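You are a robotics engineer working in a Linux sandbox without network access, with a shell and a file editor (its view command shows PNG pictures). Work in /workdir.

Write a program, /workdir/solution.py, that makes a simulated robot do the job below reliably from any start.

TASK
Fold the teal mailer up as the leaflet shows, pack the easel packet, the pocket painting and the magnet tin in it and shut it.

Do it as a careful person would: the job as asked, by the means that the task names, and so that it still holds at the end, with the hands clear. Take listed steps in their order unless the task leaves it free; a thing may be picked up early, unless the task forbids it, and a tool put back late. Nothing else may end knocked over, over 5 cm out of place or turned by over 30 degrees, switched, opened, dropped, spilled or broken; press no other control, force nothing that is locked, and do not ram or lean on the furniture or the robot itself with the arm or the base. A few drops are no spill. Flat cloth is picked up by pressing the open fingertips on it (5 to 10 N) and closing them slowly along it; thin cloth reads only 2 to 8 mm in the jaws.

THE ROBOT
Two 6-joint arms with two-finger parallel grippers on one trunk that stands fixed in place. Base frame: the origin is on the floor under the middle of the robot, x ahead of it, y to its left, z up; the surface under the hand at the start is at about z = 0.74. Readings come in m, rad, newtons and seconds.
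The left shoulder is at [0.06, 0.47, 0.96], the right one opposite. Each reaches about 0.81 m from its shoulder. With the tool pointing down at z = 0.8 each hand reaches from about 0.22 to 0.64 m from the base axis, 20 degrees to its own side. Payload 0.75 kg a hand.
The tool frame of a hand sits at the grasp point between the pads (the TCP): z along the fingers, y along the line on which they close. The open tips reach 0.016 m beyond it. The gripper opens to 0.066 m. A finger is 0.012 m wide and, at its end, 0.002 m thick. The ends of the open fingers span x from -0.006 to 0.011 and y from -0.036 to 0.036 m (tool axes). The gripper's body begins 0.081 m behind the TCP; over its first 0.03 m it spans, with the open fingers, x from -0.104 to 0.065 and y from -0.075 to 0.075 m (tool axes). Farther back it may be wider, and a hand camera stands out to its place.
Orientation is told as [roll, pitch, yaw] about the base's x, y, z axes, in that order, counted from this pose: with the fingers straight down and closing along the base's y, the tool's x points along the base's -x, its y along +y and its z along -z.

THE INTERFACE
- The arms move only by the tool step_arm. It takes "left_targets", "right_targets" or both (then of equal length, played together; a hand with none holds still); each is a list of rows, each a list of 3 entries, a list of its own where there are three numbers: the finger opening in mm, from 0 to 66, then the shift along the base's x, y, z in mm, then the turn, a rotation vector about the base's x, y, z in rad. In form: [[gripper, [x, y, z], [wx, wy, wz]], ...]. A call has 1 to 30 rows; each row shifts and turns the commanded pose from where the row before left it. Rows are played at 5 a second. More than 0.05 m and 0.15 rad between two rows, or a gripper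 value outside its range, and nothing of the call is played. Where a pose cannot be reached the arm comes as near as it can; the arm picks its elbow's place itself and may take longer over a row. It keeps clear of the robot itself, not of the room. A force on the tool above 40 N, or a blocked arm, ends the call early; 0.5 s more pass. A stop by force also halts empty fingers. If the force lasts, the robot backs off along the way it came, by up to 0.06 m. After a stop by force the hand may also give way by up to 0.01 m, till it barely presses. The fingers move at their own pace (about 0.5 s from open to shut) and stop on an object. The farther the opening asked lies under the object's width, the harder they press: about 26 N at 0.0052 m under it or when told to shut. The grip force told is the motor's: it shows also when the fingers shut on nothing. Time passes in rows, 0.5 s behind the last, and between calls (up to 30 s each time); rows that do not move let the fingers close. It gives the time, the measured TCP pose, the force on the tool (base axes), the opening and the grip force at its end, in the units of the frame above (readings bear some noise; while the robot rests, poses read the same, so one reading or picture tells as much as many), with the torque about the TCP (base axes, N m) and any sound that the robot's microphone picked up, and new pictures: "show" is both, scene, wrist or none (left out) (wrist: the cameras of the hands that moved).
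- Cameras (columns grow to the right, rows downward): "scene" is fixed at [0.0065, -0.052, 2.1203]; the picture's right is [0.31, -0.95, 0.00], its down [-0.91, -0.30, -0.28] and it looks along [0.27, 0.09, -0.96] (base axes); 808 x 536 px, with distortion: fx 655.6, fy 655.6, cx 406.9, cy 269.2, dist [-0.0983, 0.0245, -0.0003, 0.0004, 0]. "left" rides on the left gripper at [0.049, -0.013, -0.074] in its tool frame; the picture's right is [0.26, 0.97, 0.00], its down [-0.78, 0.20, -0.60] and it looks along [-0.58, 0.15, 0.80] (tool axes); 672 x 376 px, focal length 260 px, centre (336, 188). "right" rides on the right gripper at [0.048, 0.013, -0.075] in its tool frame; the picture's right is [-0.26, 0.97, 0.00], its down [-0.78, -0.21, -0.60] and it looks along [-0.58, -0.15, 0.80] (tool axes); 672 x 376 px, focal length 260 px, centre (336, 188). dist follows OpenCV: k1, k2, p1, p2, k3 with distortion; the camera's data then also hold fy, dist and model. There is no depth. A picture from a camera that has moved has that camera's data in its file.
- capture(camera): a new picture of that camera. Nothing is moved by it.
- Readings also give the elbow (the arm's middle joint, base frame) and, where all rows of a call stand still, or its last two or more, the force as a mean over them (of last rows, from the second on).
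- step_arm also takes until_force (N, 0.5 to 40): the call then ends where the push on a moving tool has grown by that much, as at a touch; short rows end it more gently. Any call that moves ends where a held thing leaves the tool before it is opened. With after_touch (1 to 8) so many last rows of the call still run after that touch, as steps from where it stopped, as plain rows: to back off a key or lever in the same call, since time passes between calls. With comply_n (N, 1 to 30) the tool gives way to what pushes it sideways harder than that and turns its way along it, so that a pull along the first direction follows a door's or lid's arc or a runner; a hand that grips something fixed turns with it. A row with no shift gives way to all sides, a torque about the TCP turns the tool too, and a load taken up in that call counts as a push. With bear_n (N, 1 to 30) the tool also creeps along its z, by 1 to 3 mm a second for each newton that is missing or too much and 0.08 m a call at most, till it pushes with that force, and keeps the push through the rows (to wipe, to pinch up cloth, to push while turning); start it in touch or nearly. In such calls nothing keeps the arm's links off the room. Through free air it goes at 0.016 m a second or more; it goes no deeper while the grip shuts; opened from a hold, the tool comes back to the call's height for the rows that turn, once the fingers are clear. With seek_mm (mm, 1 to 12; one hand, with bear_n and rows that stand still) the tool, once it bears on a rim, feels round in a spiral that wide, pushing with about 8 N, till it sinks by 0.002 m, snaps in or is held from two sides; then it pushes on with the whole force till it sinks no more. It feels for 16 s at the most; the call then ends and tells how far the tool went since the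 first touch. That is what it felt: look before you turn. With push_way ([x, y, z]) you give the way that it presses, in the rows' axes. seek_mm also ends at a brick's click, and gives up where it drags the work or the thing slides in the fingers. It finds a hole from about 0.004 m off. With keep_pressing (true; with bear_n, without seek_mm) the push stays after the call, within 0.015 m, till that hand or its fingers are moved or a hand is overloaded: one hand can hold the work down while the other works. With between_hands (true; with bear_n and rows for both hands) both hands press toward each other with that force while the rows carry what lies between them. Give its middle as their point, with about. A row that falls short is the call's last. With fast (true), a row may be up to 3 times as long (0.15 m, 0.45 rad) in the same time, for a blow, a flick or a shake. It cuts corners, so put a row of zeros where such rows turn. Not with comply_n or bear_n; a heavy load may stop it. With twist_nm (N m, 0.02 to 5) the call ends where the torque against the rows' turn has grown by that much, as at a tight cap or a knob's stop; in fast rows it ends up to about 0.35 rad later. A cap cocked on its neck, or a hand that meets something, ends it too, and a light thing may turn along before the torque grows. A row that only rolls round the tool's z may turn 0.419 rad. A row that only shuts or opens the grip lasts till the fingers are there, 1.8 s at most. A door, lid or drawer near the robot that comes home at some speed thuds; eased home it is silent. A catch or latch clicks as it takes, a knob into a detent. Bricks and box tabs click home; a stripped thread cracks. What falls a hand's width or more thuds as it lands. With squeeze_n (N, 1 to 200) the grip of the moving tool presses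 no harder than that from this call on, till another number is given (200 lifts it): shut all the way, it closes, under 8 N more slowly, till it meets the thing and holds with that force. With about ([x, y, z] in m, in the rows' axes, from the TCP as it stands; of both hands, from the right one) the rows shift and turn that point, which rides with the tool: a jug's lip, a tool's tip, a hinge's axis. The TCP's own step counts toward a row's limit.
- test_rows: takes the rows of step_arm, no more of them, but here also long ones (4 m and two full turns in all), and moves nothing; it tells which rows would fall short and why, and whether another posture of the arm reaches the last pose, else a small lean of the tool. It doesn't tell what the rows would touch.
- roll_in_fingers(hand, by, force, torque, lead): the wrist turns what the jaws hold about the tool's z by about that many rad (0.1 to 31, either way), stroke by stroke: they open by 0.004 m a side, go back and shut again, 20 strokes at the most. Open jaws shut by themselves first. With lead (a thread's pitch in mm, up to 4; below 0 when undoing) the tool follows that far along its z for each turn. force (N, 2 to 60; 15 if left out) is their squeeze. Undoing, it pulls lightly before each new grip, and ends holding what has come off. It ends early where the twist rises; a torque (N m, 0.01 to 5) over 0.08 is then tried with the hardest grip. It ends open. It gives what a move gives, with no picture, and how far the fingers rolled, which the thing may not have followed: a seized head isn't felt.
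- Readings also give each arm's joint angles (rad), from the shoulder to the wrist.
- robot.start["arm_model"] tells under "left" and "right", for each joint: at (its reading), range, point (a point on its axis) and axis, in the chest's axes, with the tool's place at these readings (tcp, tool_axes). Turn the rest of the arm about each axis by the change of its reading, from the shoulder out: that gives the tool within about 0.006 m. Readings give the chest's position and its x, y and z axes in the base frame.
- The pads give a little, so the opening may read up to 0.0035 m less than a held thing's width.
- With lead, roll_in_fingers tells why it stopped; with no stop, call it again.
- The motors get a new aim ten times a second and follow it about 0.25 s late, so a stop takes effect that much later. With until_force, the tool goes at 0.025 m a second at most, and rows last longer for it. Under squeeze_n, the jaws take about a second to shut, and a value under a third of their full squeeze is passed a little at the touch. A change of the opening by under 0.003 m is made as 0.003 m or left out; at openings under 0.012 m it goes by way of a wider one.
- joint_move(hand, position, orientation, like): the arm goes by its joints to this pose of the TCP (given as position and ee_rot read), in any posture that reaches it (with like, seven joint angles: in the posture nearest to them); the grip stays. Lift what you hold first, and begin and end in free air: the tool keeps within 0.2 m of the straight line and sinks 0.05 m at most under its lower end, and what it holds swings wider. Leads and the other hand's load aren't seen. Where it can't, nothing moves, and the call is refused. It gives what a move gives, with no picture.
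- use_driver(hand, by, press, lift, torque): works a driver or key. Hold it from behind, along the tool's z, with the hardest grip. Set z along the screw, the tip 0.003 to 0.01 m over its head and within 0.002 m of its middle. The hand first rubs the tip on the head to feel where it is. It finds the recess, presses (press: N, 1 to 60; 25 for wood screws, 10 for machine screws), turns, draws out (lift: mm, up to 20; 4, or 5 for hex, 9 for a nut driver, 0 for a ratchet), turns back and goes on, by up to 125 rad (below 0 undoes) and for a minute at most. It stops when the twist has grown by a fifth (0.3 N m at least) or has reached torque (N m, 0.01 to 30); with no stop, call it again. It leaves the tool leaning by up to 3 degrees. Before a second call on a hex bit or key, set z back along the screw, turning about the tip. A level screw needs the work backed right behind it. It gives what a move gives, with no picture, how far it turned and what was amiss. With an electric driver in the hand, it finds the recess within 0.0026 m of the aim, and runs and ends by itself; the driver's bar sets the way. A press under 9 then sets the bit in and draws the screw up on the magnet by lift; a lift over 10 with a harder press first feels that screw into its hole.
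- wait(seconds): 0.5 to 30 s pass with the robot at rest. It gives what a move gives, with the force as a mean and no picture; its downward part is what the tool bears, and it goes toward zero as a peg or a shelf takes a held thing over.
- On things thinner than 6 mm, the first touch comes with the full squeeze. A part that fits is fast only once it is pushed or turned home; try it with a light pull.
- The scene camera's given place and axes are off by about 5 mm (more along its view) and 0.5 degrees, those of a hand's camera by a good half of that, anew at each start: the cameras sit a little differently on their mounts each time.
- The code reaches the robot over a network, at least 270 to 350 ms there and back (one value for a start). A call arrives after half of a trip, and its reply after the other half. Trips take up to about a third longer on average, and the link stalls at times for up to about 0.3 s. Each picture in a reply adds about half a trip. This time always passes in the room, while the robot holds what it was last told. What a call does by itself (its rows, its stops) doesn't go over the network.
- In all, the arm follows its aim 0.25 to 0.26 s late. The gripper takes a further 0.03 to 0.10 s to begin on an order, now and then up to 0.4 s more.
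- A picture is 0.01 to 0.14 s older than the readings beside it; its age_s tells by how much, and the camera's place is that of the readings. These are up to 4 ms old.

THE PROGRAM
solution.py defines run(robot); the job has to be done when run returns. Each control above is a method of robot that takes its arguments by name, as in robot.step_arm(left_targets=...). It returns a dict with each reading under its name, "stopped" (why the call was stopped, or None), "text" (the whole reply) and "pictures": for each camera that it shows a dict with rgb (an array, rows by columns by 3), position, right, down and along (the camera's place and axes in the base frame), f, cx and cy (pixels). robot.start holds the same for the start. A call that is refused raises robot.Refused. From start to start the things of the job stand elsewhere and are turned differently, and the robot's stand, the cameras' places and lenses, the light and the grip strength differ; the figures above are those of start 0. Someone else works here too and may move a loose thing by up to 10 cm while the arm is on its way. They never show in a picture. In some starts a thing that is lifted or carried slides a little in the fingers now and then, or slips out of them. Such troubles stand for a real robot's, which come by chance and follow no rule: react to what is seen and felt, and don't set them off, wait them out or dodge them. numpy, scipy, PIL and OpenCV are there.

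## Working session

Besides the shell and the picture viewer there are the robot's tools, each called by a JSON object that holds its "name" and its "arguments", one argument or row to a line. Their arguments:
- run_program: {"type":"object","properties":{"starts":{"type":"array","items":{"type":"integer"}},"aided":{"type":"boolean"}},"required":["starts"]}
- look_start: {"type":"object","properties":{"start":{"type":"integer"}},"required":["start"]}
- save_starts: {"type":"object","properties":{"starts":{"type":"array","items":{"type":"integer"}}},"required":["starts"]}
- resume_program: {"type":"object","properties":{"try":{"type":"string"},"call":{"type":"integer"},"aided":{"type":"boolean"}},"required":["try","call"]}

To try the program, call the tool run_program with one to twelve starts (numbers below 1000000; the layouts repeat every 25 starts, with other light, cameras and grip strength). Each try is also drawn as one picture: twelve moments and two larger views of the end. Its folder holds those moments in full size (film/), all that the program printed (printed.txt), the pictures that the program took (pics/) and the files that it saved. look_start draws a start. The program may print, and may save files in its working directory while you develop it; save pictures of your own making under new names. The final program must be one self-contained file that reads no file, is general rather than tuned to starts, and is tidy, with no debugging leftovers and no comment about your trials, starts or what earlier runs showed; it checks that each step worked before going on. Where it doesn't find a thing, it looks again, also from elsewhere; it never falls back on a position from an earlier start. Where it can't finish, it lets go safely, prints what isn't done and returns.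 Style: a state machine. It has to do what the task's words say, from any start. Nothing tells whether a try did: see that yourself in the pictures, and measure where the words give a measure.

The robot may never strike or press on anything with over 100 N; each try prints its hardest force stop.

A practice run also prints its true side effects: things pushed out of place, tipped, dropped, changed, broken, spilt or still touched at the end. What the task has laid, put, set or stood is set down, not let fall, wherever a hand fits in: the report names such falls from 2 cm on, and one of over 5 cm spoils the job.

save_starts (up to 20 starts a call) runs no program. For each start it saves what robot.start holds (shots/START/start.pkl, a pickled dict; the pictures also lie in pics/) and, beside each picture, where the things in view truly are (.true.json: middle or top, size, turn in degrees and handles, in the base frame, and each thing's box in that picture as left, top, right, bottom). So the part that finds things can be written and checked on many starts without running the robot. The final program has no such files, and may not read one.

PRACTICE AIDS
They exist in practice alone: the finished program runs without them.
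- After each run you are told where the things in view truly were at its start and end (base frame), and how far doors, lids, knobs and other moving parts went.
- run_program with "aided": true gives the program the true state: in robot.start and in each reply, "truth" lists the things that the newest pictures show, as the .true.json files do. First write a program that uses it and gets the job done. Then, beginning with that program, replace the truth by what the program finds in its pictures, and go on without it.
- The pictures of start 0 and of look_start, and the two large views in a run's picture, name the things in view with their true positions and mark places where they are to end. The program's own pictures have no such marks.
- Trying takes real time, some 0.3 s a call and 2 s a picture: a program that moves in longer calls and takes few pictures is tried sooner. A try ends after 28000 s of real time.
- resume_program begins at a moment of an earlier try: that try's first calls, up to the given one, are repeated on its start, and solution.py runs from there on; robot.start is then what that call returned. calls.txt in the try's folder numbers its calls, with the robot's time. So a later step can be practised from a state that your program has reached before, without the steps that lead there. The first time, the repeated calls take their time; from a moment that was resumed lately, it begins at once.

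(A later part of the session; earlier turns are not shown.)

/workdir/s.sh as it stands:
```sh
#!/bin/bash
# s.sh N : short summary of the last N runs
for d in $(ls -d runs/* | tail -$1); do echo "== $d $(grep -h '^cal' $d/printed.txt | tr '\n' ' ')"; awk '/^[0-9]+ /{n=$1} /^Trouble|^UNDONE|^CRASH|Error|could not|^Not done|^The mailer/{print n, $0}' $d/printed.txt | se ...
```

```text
truly, at the end (base frame, m): teal mailer right wall top middle [0.372, -0.094, 0.82], turned to 85.6 degrees (shut 90.0, open 0.0); teal mailer left wall top middle [0.362, 0.076, 0.819], turned to 90.9 degrees (shut 90.0, open 0.0); teal mailer right lid wing middle [0.374, -0.086, 0.792], turned to 89.2 degrees (shut 90.0, open 0.0); teal mailer right outer wall middle [0.373, -0.097, 0.785], turned to 89.6 degrees (shut 90.0, open 0.0); teal mailer right inner wall middle [0.372, -0.09, 0.786], turned to 93.8 degrees (shut 90.0, open 0.0); teal mailer left lid wing middle [0.365, 0.068, 0.792], turned to 89.2 degrees (shut 90.0, open 0.0); teal mailer left outer wall middle [0.362, 0.079, 0.785], turned to 89.6 degrees (shut 90.0, open 0.0); teal mailer left inner wall middle [0.363, 0.072, 0.785], turned to 88.5 degrees (shut 90.0, open 0.0); teal mailer lid middle [0.368, -0.009, 0.817], turned to 91.4 degrees (shut 90.0, open 0.0); teal mailer front wall middle [0.313, -0.012, 0.785], turned to 89.3 degrees (shut 90.0, open 0.0); teal mailer tuck flap middle [0.316, -0.012, 0.784], turned to 88.2 degrees (shut 90.0, open 0.0); teal mailer back wall middle [0.421, -0.006, 0.785], turned to 91.1 degrees (shut 90.0, open 0.0); packing board middle [0.369, -0.001, 0.744], turned -89.0 degrees
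truly, parts that move: teal mailer right outer wall turns from 90 (shut) to 0 (open) degrees: 0 at the start, 0 to 90.7 on the way, 89.6 at the end; teal mailer right back ear turns from 90 (shut) to 0 (open) degrees: 0 at the start, 0 to 157.9 on the way, 89.5 at the end; teal mailer right wall top turns from 90 (shut) to 0 (open) degrees: -0 at the start, -0.1 to 98.4 on the way, 85.6 at the end; teal mailer right inner wall turns from 90 (shut) to 0 (open) degrees: -0 at the start, -0 to 105.6 on the way, 93.8 at the end; teal mailer back wall turns from 90 (shut) to 0 (open) degrees: -0 at the start, -0.2 to 91.1 on the way, 91.1 at the end; teal mailer right front ear turns from 90 (shut) to 0 (open) degrees: -0 at the start, -23.3 to 166.1 on the way, 89.5 at the end; teal mailer right lid wing turns from 90 (shut) to 0 (open) degrees: 0 at the start, 0 to 151.5 on the way, 89.2 at the end; teal mailer left inner wall turns from 90 (shut) to 0 (open) degrees: -0 at the start, -0 to 107.5 on the way, 88.5 at the end
                                                                                                                                                                                                                                                                                                                                                                                                                                                                                                                                                                                                                                                                                                                                                                                                                                                                                                                                                                                                                                                                                                                                                                                                                                                                                                                                                                                                                  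                                                                                                                                                                                                                                                                                                                                                                                                                                                                                                                                                                                                                                                                                                                                                                                                                                                                                                                                                                                                                                                                                                                                                                                .

start 25: the program ran to its end; ended at 1279 s after 455 calls; force stops 0; side effects: none; picture: runs/058_start25/film.png
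truly, at the start (base frame, m): teal mailer middle [0.282, 0.1, 0.75], turned -90.0 degrees; easel packet middle [0.411, -0.252, 0.757], turned 24.0 degrees; teal mailer inside top [0.286, 0.1, 0.752], turned -90.0 degrees; pocket painting middle [0.386, 0.446, 0.757], turned -135.0 degrees; magnet tin middle [0.514, 0.294, 0.757], turned -47.0 degrees; teal mailer right back ear middle [0.369, -0.009, 0.75], turned to 0.0 degrees (shut 90.0, open 0.0); teal mailer right wall top middle [0.282, -0.061, 0.75], turned to -0.0 degrees (shut 90.0, open 0.0); teal mailer right outer wall middle [0.282, -0.023, 0.75], turned to 0.0 degrees (shut 90.0, open 0.0); teal mailer right inner wall middle [0.282, -0.098, 0.75], turned to -0.0 degrees (shut 90.0, open 0.0); teal mailer right lid wing middle [0.457, -0.003, 0.75], turned to 0.0 degrees (shut 90.0, open 0.0); teal mailer back wall middle [0.371, 0.099, 0.75], turned to -0.0 degrees (shut 90.0, open 0.0); packing board middle [0.362, 0.099, 0.744], turned -90.0 degrees; teal mailer right front ear middle [0.195, -0.009, 0.75], turned to -0.0 degrees (shut 90.0, open 0.0); teal mailer left inner wall middle [0.283, 0.298, 0.75], turned to -0.0 degrees (shut 90.0, open 0.0); teal mailer lid middle [0.458, 0.099, 0.75], turned to -0.0 degrees (shut 90.0, open 0.0); teal mailer left back ear middle [0.37, 0.208, 0.75], turned to 0.0 degrees (shut 90.0, open 0.0)
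truly, at the end (base frame, m): teal mailer middle [0.399, -0.015, 0.75], turned -78.0 degrees; easel packet middle [0.403, -0.014, 0.792], turned -78.0 degrees; pocket painting middle [0.399, -0.009, 0.776], turned 11.0 degrees; teal mailer left lid wing middle [0.378, 0.06, 0.828], turned to 89.5 degrees (shut 90.0, open 0.0); teal mailer right lid wing middle [0.41, -0.092, 0.828], turned to 88.5 degrees (shut 90.0, open 0.0); teal mailer left wall top middle [0.381, 0.069, 0.819], turned to 93.6 degrees (shut 90.0, open 0.0); teal mailer right wall top middle [0.416, -0.098, 0.82], turned to 86.7 degrees (shut 90.0, open 0.0); teal mailer left outer wall middle [0.38, 0.072, 0.785], turned to 89.6 degrees (shut 90.0, open 0.0); teal mailer right outer wall middle [0.417, -0.101, 0.785], turned to 89.6 degrees (shut 90.0, open 0.0); teal mailer left inner wall middle [0.382, 0.065, 0.785], turned to 85.8 degrees (shut 90.0, open 0.0); packing board middle [0.364, 0.099, 0.744], turned -90.0 degrees; teal mailer tuck flap middle [0.337, -0.028, 0.871], turned to 50.1 degrees (shut 90.0, open 0.0); teal mailer lid middle [0.408, -0.013, 0.849], turned to 54.1 degrees (shut 90.0, open 0.0); teal mailer front wall middle [0.346, -0.026, 0.785], turned to 90.9 degrees (shut 90.0, open 0.0); teal mailer back wall middle [0.451, -0.004, 0.785], turned to 91.1 degrees (shut 90.0, open 0.0); mailer leaflet middle [0.703, 0.022, 0.873], turned -90.0 degrees
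truly, parts that move: teal mailer right back ear turns from 90 (shut) to 0 (open) degrees: 0 at the start, 0 to 155.2 on the way, 89.5 at the end; teal mailer right wall top turns from 90 (shut) to 0 (open) degrees: -0 at the start, -0.1 to 99.1 on the way, 86.7 at the end; teal mailer right outer wall turns from 90 (shut) to 0 (open) degrees: 0 at the start, 0 to 90.5 on the way, 89.6 at the end; teal mailer right inner wall turns from 90 (shut) to 0 (open) degrees: -0 at the start, -0 to 106 on the way, 92.6 at the end; teal mailer right lid wing turns from 90 (shut) to 0 (open) degrees: 0 at the start, 0 to 151.8 on the way, 88.5 at the end; teal mailer back wall turns from 90 (shut) to 0 (open) degrees: -0 at the start, -0.2 to 91.1 on the way, 91.1 at the end; teal mailer right front ear turns from 90 (shut) to 0 (open) degrees: -0 at the start, -24.3 to 164.7 on the way, 89.5 at the end; teal mailer left inner wall turns from 90 (shut) to 0 (open) degrees: -0 at the start, -0 to 108.6 on the way, 85.8 at the end
                                                                                                                                                                                                                                                                                                                                                                                                                                                                                                                                                                                                                                                                                                                                                                                                                                                                                                                                                                                                                                                                                                                                                                                                                                                                                                                                                                                                                    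                                                                                                                                                                                                                                                                                                                                                                                                                                                                                                                                                                                                                                                                                                                                                                                                                                                                                                                                                                                                                                                                                                                                                                              .

start 34: the program ran to its end; ended at 1351 s after 469 calls; force stops 0; side effects: none; picture: runs/058_start34/film.png
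truly, at the start (base frame, m): teal mailer middle [0.279, 0.106, 0.75], turned -89.0 degrees; easel packet middle [0.433, -0.111, 0.757], turned -84.0 degrees; teal mailer inside top [0.283, 0.106, 0.752], turned -89.0 degrees; pocket painting middle [0.429, 0.32, 0.757], turned 92.0 degrees; magnet tin middle [0.28, 0.385, 0.757], turned -56.0 degrees; teal mailer right back ear middle [0.369, 0.0, 0.75], turned to 0.0 degrees (shut 90.0, open 0.0); teal mailer right outer wall middle [0.282, -0.017, 0.75], turned to -0.0 degrees (shut 90.0, open 0.0); teal mailer right wall top middle [0.283, -0.054, 0.75], turned to -0.0 degrees (shut 90.0, open 0.0); teal mailer right inner wall middle [0.284, -0.092, 0.75], turned to 0.0 degrees (shut 90.0, open 0.0); teal mailer right lid wing middle [0.457, 0.008, 0.75], turned to 0.0 degrees (shut 90.0, open 0.0); teal mailer back wall middle [0.368, 0.109, 0.75], turned to -0.0 degrees (shut 90.0, open 0.0); packing board middle [0.359, 0.108, 0.744], turned -89.0 degrees; teal mailer left inner wall middle [0.274, 0.304, 0.75], turned to 0.0 degrees (shut 90.0, open 0.0); teal mailer left wall top middle [0.275, 0.267, 0.75], turned to 0.0 degrees (shut 90.0, open 0.0); teal mailer right front ear middle [0.195, -0.005, 0.75], turned to -0.0 degrees (shut 90.0, open 0.0); teal mailer lid middle [0.454, 0.111, 0.75], turned to -0.0 degrees (shut 90.0, open 0.0)
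truly, at the end (base frame, m): teal mailer right wall top middle [0.38, -0.096, 0.819], turned to 93.1 degrees (shut 90.0, open 0.0); teal mailer left wall top middle [0.372, 0.075, 0.82], turned to 90.3 degrees (shut 90.0, open 0.0); teal mailer right lid wing middle [0.381, -0.088, 0.792], turned to 89.1 degrees (shut 90.0, open 0.0); teal mailer right outer wall middle [0.38, -0.099, 0.785], turned to 89.6 degrees (shut 90.0, open 0.0); teal mailer right inner wall middle [0.38, -0.092, 0.785], turned to 86.3 degrees (shut 90.0, open 0.0); teal mailer left outer wall middle [0.372, 0.078, 0.785], turned to 89.6 degrees (shut 90.0, open 0.0); teal mailer left lid wing middle [0.375, 0.067, 0.792], turned to 89.2 degrees (shut 90.0, open 0.0); teal mailer left inner wall middle [0.373, 0.071, 0.786], turned to 89.1 degrees (shut 90.0, open 0.0); teal mailer lid middle [0.376, -0.011, 0.817], turned to 91.5 degrees (shut 90.0, open 0.0); packing board middle [0.361, 0.108, 0.744], turned -88.0 degrees; teal mailer front wall middle [0.322, -0.013, 0.785], turned to 89.3 degrees (shut 90.0, open 0.0); teal mailer tuck flap middle [0.325, -0.013, 0.784], turned to 88.1 degrees (shut 90.0, open 0.0); teal mailer back wall middle [0.429, -0.008, 0.785], turned to 91.0 degrees (shut 90.0, open 0.0); mailer leaflet middle [0.724, 0.125, 0.873], turned -90.0 degrees
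truly, parts that move: teal mailer right back ear turns from 90 (shut) to 0 (open) degrees: 0 at the start, 0 to 159.2 on the way, 89.5 at the end; teal mailer right outer wall turns from 90 (shut) to 0 (open) degrees: -0 at the start, -0.1 to 90.6 on the way, 89.6 at the end; teal mailer right wall top turns from 90 (shut) to 0 (open) degrees: -0 at the start, -0.3 to 98.4 on the way, 93.1 at the end; teal mailer right inner wall turns from 90 (shut) to 0 (open) degrees: 0 at the start, 0 to 104.6 on the way, 86.3 at the end; teal mailer right lid wing turns from 90 (shut) to 0 (open) degrees: 0 at the start, 0 to 150.4 on the way, 89.1 at the end; teal mailer back wall turns from 90 (shut) to 0 (open) degrees: -0 at the start, -0 to 91.1 on the way, 91 at the end; teal mailer left inner wall turns from 90 (shut) to 0 (open) degrees: 0 at the start, 0 to 103.1 on the way, 89.1 at the end; teal mailer left wall top turns from 90 (shut) to 0 (open) degrees: 0 at the start, 0 to 98.1 on the way, 90.3 at the end
                                                                                                                                                                                                                                                                                                                                                                                                                                                                                                                                                                                                                                                                                                                                                                                                                                                                                                                                                                                                                                                                                                                                                                                                                                                                                                                                                                                                                              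                                                                                                                                                                                                                                                                                                                                                                                                                                                                                                                                                                                                                                                                                                                                                                                                                                                                                                                                                                                                                                                                                                                                                                    .

start 36: the program ran to its end; ended at 1245 s after 428 calls; force stops 0; side effects: none; picture: runs/058_start36/film.png
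truly, at the start (base frame, m): teal mailer middle [0.284, -0.074, 0.75], turned -90.0 degrees; easel packet middle [0.367, -0.404, 0.757], turned 14.0 degrees; teal mailer inside top [0.288, -0.074, 0.752], turned -90.0 degrees; pocket painting middle [0.401, 0.131, 0.757], turned -164.0 degrees; magnet tin middle [0.366, 0.283, 0.757], turned -64.0 degrees; teal mailer left wall top middle [0.285, 0.087, 0.75], turned to -0.0 degrees (shut 90.0, open 0.0); teal mailer left inner wall middle [0.285, 0.124, 0.75], turned to -0.0 degrees (shut 90.0, open 0.0); teal mailer left back ear middle [0.371, 0.035, 0.75], turned to 0.0 degrees (shut 90.0, open 0.0); teal mailer left outer wall middle [0.284, 0.049, 0.75], turned to 0.0 degrees (shut 90.0, open 0.0); teal mailer left lid wing middle [0.459, 0.028, 0.75], turned to 0.0 degrees (shut 90.0, open 0.0); teal mailer left front ear middle [0.197, 0.036, 0.75], turned to -0.0 degrees (shut 90.0, open 0.0); teal mailer right back ear middle [0.37, -0.183, 0.75], turned to 0.0 degrees (shut 90.0, open 0.0); teal mailer right outer wall middle [0.283, -0.197, 0.75], turned to 0.0 degrees (shut 90.0, open 0.0); teal mailer back wall middle [0.372, -0.074, 0.75], turned to -0.0 degrees (shut 90.0, open 0.0); packing board middle [0.364, -0.074, 0.744], turned -90.0 degrees; teal mailer right wall top middle [0.283, -0.235, 0.75], turned to -0.0 degrees (shut 90.0, open 0.0)
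truly, at the end (base frame, m): teal mailer left wall top middle [0.371, 0.073, 0.819], turned to 93.2 degrees (shut 90.0, open 0.0); teal mailer right wall top middle [0.381, -0.097, 0.82], turned to 85.0 degrees (shut 90.0, open 0.0); teal mailer left outer wall middle [0.371, 0.076, 0.785], turned to 89.6 degrees (shut 90.0, open 0.0); teal mailer left lid wing middle [0.373, 0.065, 0.792], turned to 89.6 degrees (shut 90.0, open 0.0); teal mailer left inner wall middle [0.371, 0.069, 0.785], turned to 86.1 degrees (shut 90.0, open 0.0); teal mailer right outer wall middle [0.381, -0.1, 0.785], turned to 89.6 degrees (shut 90.0, open 0.0); teal mailer right lid wing middle [0.382, -0.089, 0.792], turned to 89.2 degrees (shut 90.0, open 0.0); teal mailer right inner wall middle [0.381, -0.093, 0.786], turned to 94.4 degrees (shut 90.0, open 0.0); teal mailer lid middle [0.376, -0.012, 0.817], turned to 91.5 degrees (shut 90.0, open 0.0); teal mailer front wall middle [0.322, -0.015, 0.785], turned to 89.3 degrees (shut 90.0, open 0.0); teal mailer tuck flap middle [0.325, -0.015, 0.784], turned to 88.1 degrees (shut 90.0, open 0.0); packing board middle [0.365, -0.075, 0.744], turned -90.0 degrees; teal mailer back wall middle [0.429, -0.009, 0.785], turned to 91.0 degrees (shut 90.0, open 0.0); mailer leaflet middle [0.713, -0.093, 0.873], turned -91.0 degrees
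truly, parts that move: teal mailer left wall top turns from 90 (shut) to 0 (open) degrees: -0 at the start, -0 to 98.3 on the way, 93.2 at the end; teal mailer left inner wall turns from 90 (shut) to 0 (open) degrees: -0 at the start, -0 to 105.1 on the way, 86.1 at the end; teal mailer left back ear turns from 90 (shut) to 0 (open) degrees: 0 at the start, 0 to 157.9 on the way, 89.5 at the end; teal mailer left outer wall turns from 90 (shut) to 0 (open) degrees: 0 at the start, 0 to 90.5 on the way, 89.6 at the end; teal mailer left lid wing turns from 90 (shut) to 0 (open) degrees: 0 at the start, 0 to 154.1 on the way, 89.6 at the end; teal mailer left front ear turns from 90 (shut) to 0 (open) degrees: -0 at the start, -14.7 to 165.9 on the way, 89.5 at the end; teal mailer right back ear turns from 90 (shut) to 0 (open) degrees: 0 at the start, 0 to 157.4 on the way, 89.5 at the end; teal mailer right outer wall turns from 90 (shut) to 0 (open) degrees: 0 at the start, 0 to 90.4 on the way, 89.6 at the end
                                                                                                                                                                                                                                                                                                                                                                                                                                                                                                                                                                                                                                                                                                                                                                                                                                                                                                                                                                                                                                                                                                                                                                                                                                                                                                                                                                                                                          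                                                                                                                                                                                                                                                                                                                                                                                                                                                                                                                                                                                                                                                                                                                                                                                                                                                                                                                                                                                                                                                                                                                                                                        .

start 38: the program ran to its end; ended at 1141 s after 416 calls; force stops 0; side effects: none; picture: runs/058_start38/film.png
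truly, at the start (base frame, m): teal mailer middle [0.327, -0.079, 0.75], turned -89.0 degrees; easel packet middle [0.475, -0.365, 0.757], turned 144.0 degrees; teal mailer inside top [0.331, -0.079, 0.752], turned -89.0 degrees; pocket painting middle [0.417, 0.222, 0.757], turned -47.0 degrees; magnet tin middle [0.544, 0.204, 0.757], turned 26.0 degrees; teal mailer left wall top middle [0.326, 0.082, 0.75], turned to -0.0 degrees (shut 90.0, open 0.0); teal mailer left inner wall middle [0.326, 0.119, 0.75], turned to -0.0 degrees (shut 90.0, open 0.0); teal mailer right outer wall middle [0.329, -0.202, 0.75], turned to 0.0 degrees (shut 90.0, open 0.0); teal mailer right wall top middle [0.329, -0.24, 0.75], turned to -0.0 degrees (shut 90.0, open 0.0); teal mailer left outer wall middle [0.326, 0.044, 0.75], turned to 0.0 degrees (shut 90.0, open 0.0); teal mailer right inner wall middle [0.329, -0.277, 0.75], turned to -0.0 degrees (shut 90.0, open 0.0); teal mailer right back ear middle [0.416, -0.187, 0.75], turned to 0.0 degrees (shut 90.0, open 0.0); teal mailer left back ear middle [0.414, 0.031, 0.75], turned to 0.0 degrees (shut 90.0, open 0.0); teal mailer left front ear middle [0.239, 0.029, 0.75], turned to -0.0 degrees (shut 90.0, open 0.0); teal mailer right front ear middle [0.241, -0.188, 0.75], turned to -0.0 degrees (shut 90.0, open 0.0); teal mailer right lid wing middle [0.504, -0.18, 0.75], turned to 0.0 degrees (shut 90.0, open 0.0)
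truly, at the end (base frame, m): teal mailer right wall top middle [0.382, -0.096, 0.82], turned to 88.8 degrees (shut 90.0, open 0.0); teal mailer left wall top middle [0.362, 0.074, 0.819], turned to 93.7 degrees (shut 90.0, open 0.0); teal mailer right lid wing middle [0.383, -0.088, 0.792], turned to 89.2 degrees (shut 90.0, open 0.0); teal mailer right outer wall middle [0.382, -0.099, 0.785], turned to 89.6 degrees (shut 90.0, open 0.0); teal mailer left lid wing middle [0.365, 0.066, 0.792], turned to 89.1 degrees (shut 90.0, open 0.0); teal mailer left outer wall middle [0.362, 0.077, 0.785], turned to 89.6 degrees (shut 90.0, open 0.0); teal mailer right inner wall middle [0.381, -0.092, 0.786], turned to 90.6 degrees (shut 90.0, open 0.0); teal mailer left inner wall middle [0.363, 0.07, 0.785], turned to 85.7 degrees (shut 90.0, open 0.0); teal mailer lid middle [0.372, -0.011, 0.817], turned to 91.4 degrees (shut 90.0, open 0.0); teal mailer front wall middle [0.318, -0.017, 0.785], turned to 89.3 degrees (shut 90.0, open 0.0); teal mailer tuck flap middle [0.321, -0.017, 0.784], turned to 88.2 degrees (shut 90.0, open 0.0); packing board middle [0.409, -0.078, 0.744], turned -90.0 degrees; teal mailer back wall middle [0.425, -0.005, 0.785], turned to 91.1 degrees (shut 90.0, open 0.0)
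truly, parts that move: teal mailer left wall top turns from 90 (shut) to 0 (open) degrees: -0 at the start, -0 to 99.3 on the way, 93.7 at the end; teal mailer left inner wall turns from 90 (shut) to 0 (open) degrees: -0 at the start, -0 to 106.2 on the way, 85.7 at the end; teal mailer right outer wall turns from 90 (shut) to 0 (open) degrees: 0 at the start, 0 to 90.5 on the way, 89.6 at the end; teal mailer right wall top turns from 90 (shut) to 0 (open) degrees: -0 at the start, -0 to 98.2 on the way, 88.8 at the end; teal mailer left outer wall turns from 90 (shut) to 0 (open) degrees: 0 at the start, 0 to 90.4 on the way, 89.6 at the end; teal mailer right inner wall turns from 90 (shut) to 0 (open) degrees: -0 at the start, -0 to 106.4 on the way, 90.6 at the end; teal mailer right back ear turns from 90 (shut) to 0 (open) degrees: 0 at the start, 0 to 156.9 on the way, 89.5 at the end; teal mailer left back ear turns from 90 (shut) to 0 (open) degrees: 0 at the start, 0 to 155 on the way, 89.5 at the end
                                                                                                                                                                                                                                                                                                                                                                                                                                                                                                                                                                                                                                                                                                                                                                                                                                                                                                                                                                                                                                                                                                                                                                                                                                                                                                                                                                                                                           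                                                                                                                                                                                                                                                                                                                                                                                                                                                                                                                                                                                                                                                                                                                                                                                                                                                                                                                                                                                                                                                                                                                                                                       .

start 39: the program ran to its end; ended at 1098 s after 400 calls; force stops 0; side effects: none; picture: runs/058_start39/film.png
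truly, at the start (base frame, m): teal mailer middle [0.282, -0.012, 0.75], turned -90.0 degrees; easel packet middle [0.404, -0.325, 0.757], turned 177.0 degrees; teal mailer inside top [0.286, -0.012, 0.752], turned -90.0 degrees; pocket painting middle [0.411, 0.347, 0.757], turned -84.0 degrees; magnet tin middle [0.494, 0.286, 0.757], turned -73.0 degrees; teal mailer back wall middle [0.371, -0.012, 0.75], turned to -0.0 degrees (shut 90.0, open 0.0); teal mailer right back ear middle [0.369, -0.121, 0.75], turned to 0.0 degrees (shut 90.0, open 0.0); packing board middle [0.362, -0.012, 0.744], turned -90.0 degrees; teal mailer right outer wall middle [0.282, -0.135, 0.75], turned to 0.0 degrees (shut 90.0, open 0.0); teal mailer lid middle [0.458, -0.012, 0.75], turned to -0.0 degrees (shut 90.0, open 0.0); teal mailer right wall top middle [0.282, -0.173, 0.75], turned to -0.0 degrees (shut 90.0, open 0.0); teal mailer right lid wing middle [0.457, -0.114, 0.75], turned to 0.0 degrees (shut 90.0, open 0.0); teal mailer front wall middle [0.194, -0.012, 0.75], turned to 0.0 degrees (shut 90.0, open 0.0); teal mailer right front ear middle [0.195, -0.121, 0.75], turned to -0.0 degrees (shut 90.0, open 0.0); teal mailer left back ear middle [0.369, 0.097, 0.75], turned to 0.0 degrees (shut 90.0, open 0.0); teal mailer right inner wall middle [0.282, -0.21, 0.75], turned to -0.0 degrees (shut 90.0, open 0.0)
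truly, at the end (base frame, m): teal mailer right wall top middle [0.363, -0.093, 0.819], turned to 92.1 degrees (shut 90.0, open 0.0); teal mailer left wall top middle [0.354, 0.078, 0.819], turned to 90.8 degrees (shut 90.0, open 0.0); teal mailer right lid wing middle [0.364, -0.085, 0.792], turned to 89.2 degrees (shut 90.0, open 0.0); teal mailer right outer wall middle [0.363, -0.096, 0.785], turned to 89.6 degrees (shut 90.0, open 0.0); teal mailer left lid wing middle [0.356, 0.07, 0.792], turned to 89.2 degrees (shut 90.0, open 0.0); teal mailer left outer wall middle [0.354, 0.081, 0.785], turned to 89.6 degrees (shut 90.0, open 0.0); teal mailer right inner wall middle [0.362, -0.089, 0.785], turned to 87.3 degrees (shut 90.0, open 0.0); teal mailer left inner wall middle [0.354, 0.074, 0.785], turned to 88.6 degrees (shut 90.0, open 0.0); teal mailer lid middle [0.359, -0.007, 0.817], turned to 91.4 degrees (shut 90.0, open 0.0); teal mailer front wall middle [0.304, -0.01, 0.785], turned to 89.3 degrees (shut 90.0, open 0.0); teal mailer tuck flap middle [0.307, -0.01, 0.784], turned to 88.2 degrees (shut 90.0, open 0.0); teal mailer back wall middle [0.412, -0.005, 0.785], turned to 91.1 degrees (shut 90.0, open 0.0); packing board middle [0.364, -0.012, 0.744], turned -90.0 degrees
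truly, parts that move: teal mailer back wall turns from 90 (shut) to 0 (open) degrees: -0 at the start, -0 to 91.1 on the way, 91.1 at the end; teal mailer right back ear turns from 90 (shut) to 0 (open) degrees: 0 at the start, 0 to 156.2 on the way, 89.5 at the end; teal mailer right outer wall turns from 90 (shut) to 0 (open) degrees: 0 at the start, 0 to 90.5 on the way, 89.6 at the end; teal mailer lid turns from 90 (shut) to 0 (open) degrees: -0 at the start, -1.6 to 91.5 on the way, 91.4 at the end; teal mailer right wall top turns from 90 (shut) to 0 (open) degrees: -0 at the start, -0 to 94.4 on the way, 92.1 at the end; teal mailer right lid wing turns from 90 (shut) to 0 (open) degrees: 0 at the start, 0 to 147.1 on the way, 89.2 at the end; teal mailer front wall turns from 90 (shut) to 0 (open) degrees: 0 at the start, 0 to 142.7 on the way, 89.3 at the end; teal mailer right front ear turns from 90 (shut) to 0 (open) degrees: -0 at the start, -16.8 to 166.2 on the way, 89.5 at the end
                                                                                                                                                                                                                                                                                                                                                                                                                                                                                                                                                                                                                                                                                                                                                                                                                                                                                                                                                                                                                                                                                                                                                                                                                                                                                                                                                                                                                                         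                                                                                                                                                                                                                                                                                                                                                                                                                                                                                                                                                                                                                                                                                                                                                                                                                                                                                                                                                                                                                                                                                                                                                         .

start 40: the program ran to its end; ended at 1177 s after 421 calls; force stops 0; side effects: none; picture: runs/058_start40/film.png
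truly, at the start (base frame, m): teal mailer middle [0.278, -0.061, 0.75], turned -90.0 degrees; easel packet middle [0.389, -0.432, 0.757], turned 23.0 degrees; teal mailer inside top [0.282, -0.061, 0.752], turned -90.0 degrees; pocket painting middle [0.387, 0.179, 0.757], turned 14.0 degrees; magnet tin middle [0.35, 0.297, 0.757], turned -52.0 degrees; teal mailer left outer wall middle [0.279, 0.062, 0.75], turned to 0.0 degrees (shut 90.0, open 0.0); teal mailer left wall top middle [0.279, 0.1, 0.75], turned to -0.0 degrees (shut 90.0, open 0.0); teal mailer left inner wall middle [0.279, 0.137, 0.75], turned to -0.0 degrees (shut 90.0, open 0.0); teal mailer left front ear middle [0.191, 0.049, 0.75], turned to -0.0 degrees (shut 90.0, open 0.0); teal mailer left back ear middle [0.366, 0.047, 0.75], turned to 0.0 degrees (shut 90.0, open 0.0); teal mailer right outer wall middle [0.277, -0.184, 0.75], turned to 0.0 degrees (shut 90.0, open 0.0); teal mailer front wall middle [0.189, -0.06, 0.75], turned to 0.0 degrees (shut 90.0, open 0.0); teal mailer back wall middle [0.366, -0.062, 0.75], turned to -0.0 degrees (shut 90.0, open 0.0); teal mailer right front ear middle [0.19, -0.169, 0.75], turned to -0.0 degrees (shut 90.0, open 0.0); packing board middle [0.358, -0.061, 0.744], turned -90.0 degrees; teal mailer right wall top middle [0.276, -0.222, 0.75], turned to -0.0 degrees (shut 90.0, open 0.0)
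truly, at the end (base frame, m): teal mailer right wall top middle [0.382, -0.097, 0.82], turned to 89.0 degrees (shut 90.0, open 0.0); teal mailer left wall top middle [0.366, 0.072, 0.82], turned to 84.8 degrees (shut 90.0, open 0.0); teal mailer left outer wall middle [0.365, 0.076, 0.785], turned to 89.6 degrees (shut 90.0, open 0.0); teal mailer left lid wing middle [0.368, 0.065, 0.792], turned to 89.2 degrees (shut 90.0, open 0.0); teal mailer right lid wing middle [0.383, -0.089, 0.792], turned to 89.9 degrees (shut 90.0, open 0.0); teal mailer right outer wall middle [0.383, -0.101, 0.785], turned to 89.6 degrees (shut 90.0, open 0.0); teal mailer left inner wall middle [0.366, 0.068, 0.786], turned to 94.6 degrees (shut 90.0, open 0.0); teal mailer right inner wall middle [0.382, -0.094, 0.786], turned to 90.4 degrees (shut 90.0, open 0.0); teal mailer lid middle [0.374, -0.013, 0.817], turned to 91.5 degrees (shut 90.0, open 0.0); teal mailer front wall middle [0.32, -0.018, 0.785], turned to 89.3 degrees (shut 90.0, open 0.0); teal mailer tuck flap middle [0.323, -0.018, 0.784], turned to 88.1 degrees (shut 90.0, open 0.0); packing board middle [0.361, -0.066, 0.744], turned -91.0 degrees; teal mailer back wall middle [0.427, -0.007, 0.785], turned to 91.0 degrees (shut 90.0, open 0.0); mailer leaflet middle [0.724, -0.044, 0.873], turned -89.0 degrees
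truly, parts that move: teal mailer left outer wall turns from 90 (shut) to 0 (open) degrees: 0 at the start, 0 to 90.5 on the way, 89.6 at the end; teal mailer left wall top turns from 90 (shut) to 0 (open) degrees: -0 at the start, -0 to 99.3 on the way, 84.8 at the end; teal mailer left inner wall turns from 90 (shut) to 0 (open) degrees: -0 at the start, -0 to 110 on the way, 94.6 at the end; teal mailer left front ear turns from 90 (shut) to 0 (open) degrees: -0 at the start, -20.2 to 164.7 on the way, 89.5 at the end; teal mailer left back ear turns from 90 (shut) to 0 (open) degrees: 0 at the start, 0 to 157.5 on the way, 89.5 at the end; teal mailer right outer wall turns from 90 (shut) to 0 (open) degrees: 0 at the start, 0 to 90.6 on the way, 89.6 at the end; teal mailer front wall turns from 90 (shut) to 0 (open) degrees: 0 at the start, 0 to 143.9 on the way, 89.3 at the end; teal mailer back wall turns from 90 (shut) to 0 (open) degrees: -0 at the start, -0 to 91.1 on the way, 91 at the end
                                                                                                                                                                                                                                                                                                                                                                                                                                                                                                                                                                                                                                                                                                                                                                                                                                                                                                                                                                                                                                                                                                                                                                                                                                                                                                                                                                                                                                     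                                                                                                                                                                                                                                                                                                                                                                                                                                                                                                                                                                                                                                                                                                                                                                                                                                                                                                                                                                                                                                                                                                                                                             .
```

```bash
cd /workdir; ./s.sh 12 | uniq -f1
```

```text
== runs/058_start10 cal 12 miss 1.5 (292,-2) 
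407 UNDONE []
== runs/058_start16 cal 12 miss 3.4 (339,127) 
404 UNDONE []
== runs/058_start19 cal 12 miss 1.7 (323,-51) 
411 UNDONE []
== runs/058_start20 cal 11 miss 1.7 (277,-90) 
449 UNDONE []
== runs/058_start24 cal 12 miss 1.8 (322,116) 
407 UNDONE []
== runs/058_start25 cal 11 miss 2.0 (284,98) 
413  'shut the lid': the tuck flap did not go in.
455 UNDONE ['shut the lid']
== runs/058_start3 cal 10 miss 5.7 (329,38) 
343  'pack the magnet tin, the pocket painting and the easel packet': the mailer does not look as expected.
426 UNDONE []
== runs/058_start34 cal 10 miss 1.5 (280,110) 
152  'raise the front wall': the front wall did not lift.
469 UNDONE []
== runs/058_start36 cal 12 miss 2.0 (287,-74) 
428 UNDONE []
== runs/058_start38 cal 12 miss 1.8 (327,-80) 
416 UNDONE []
== runs/058_start39 cal 12 miss 1.8 (289,-13) 
400 UNDONE []
== runs/058_start40 cal 12 miss 1.8 (284,-65) 
421 UNDONE []
```

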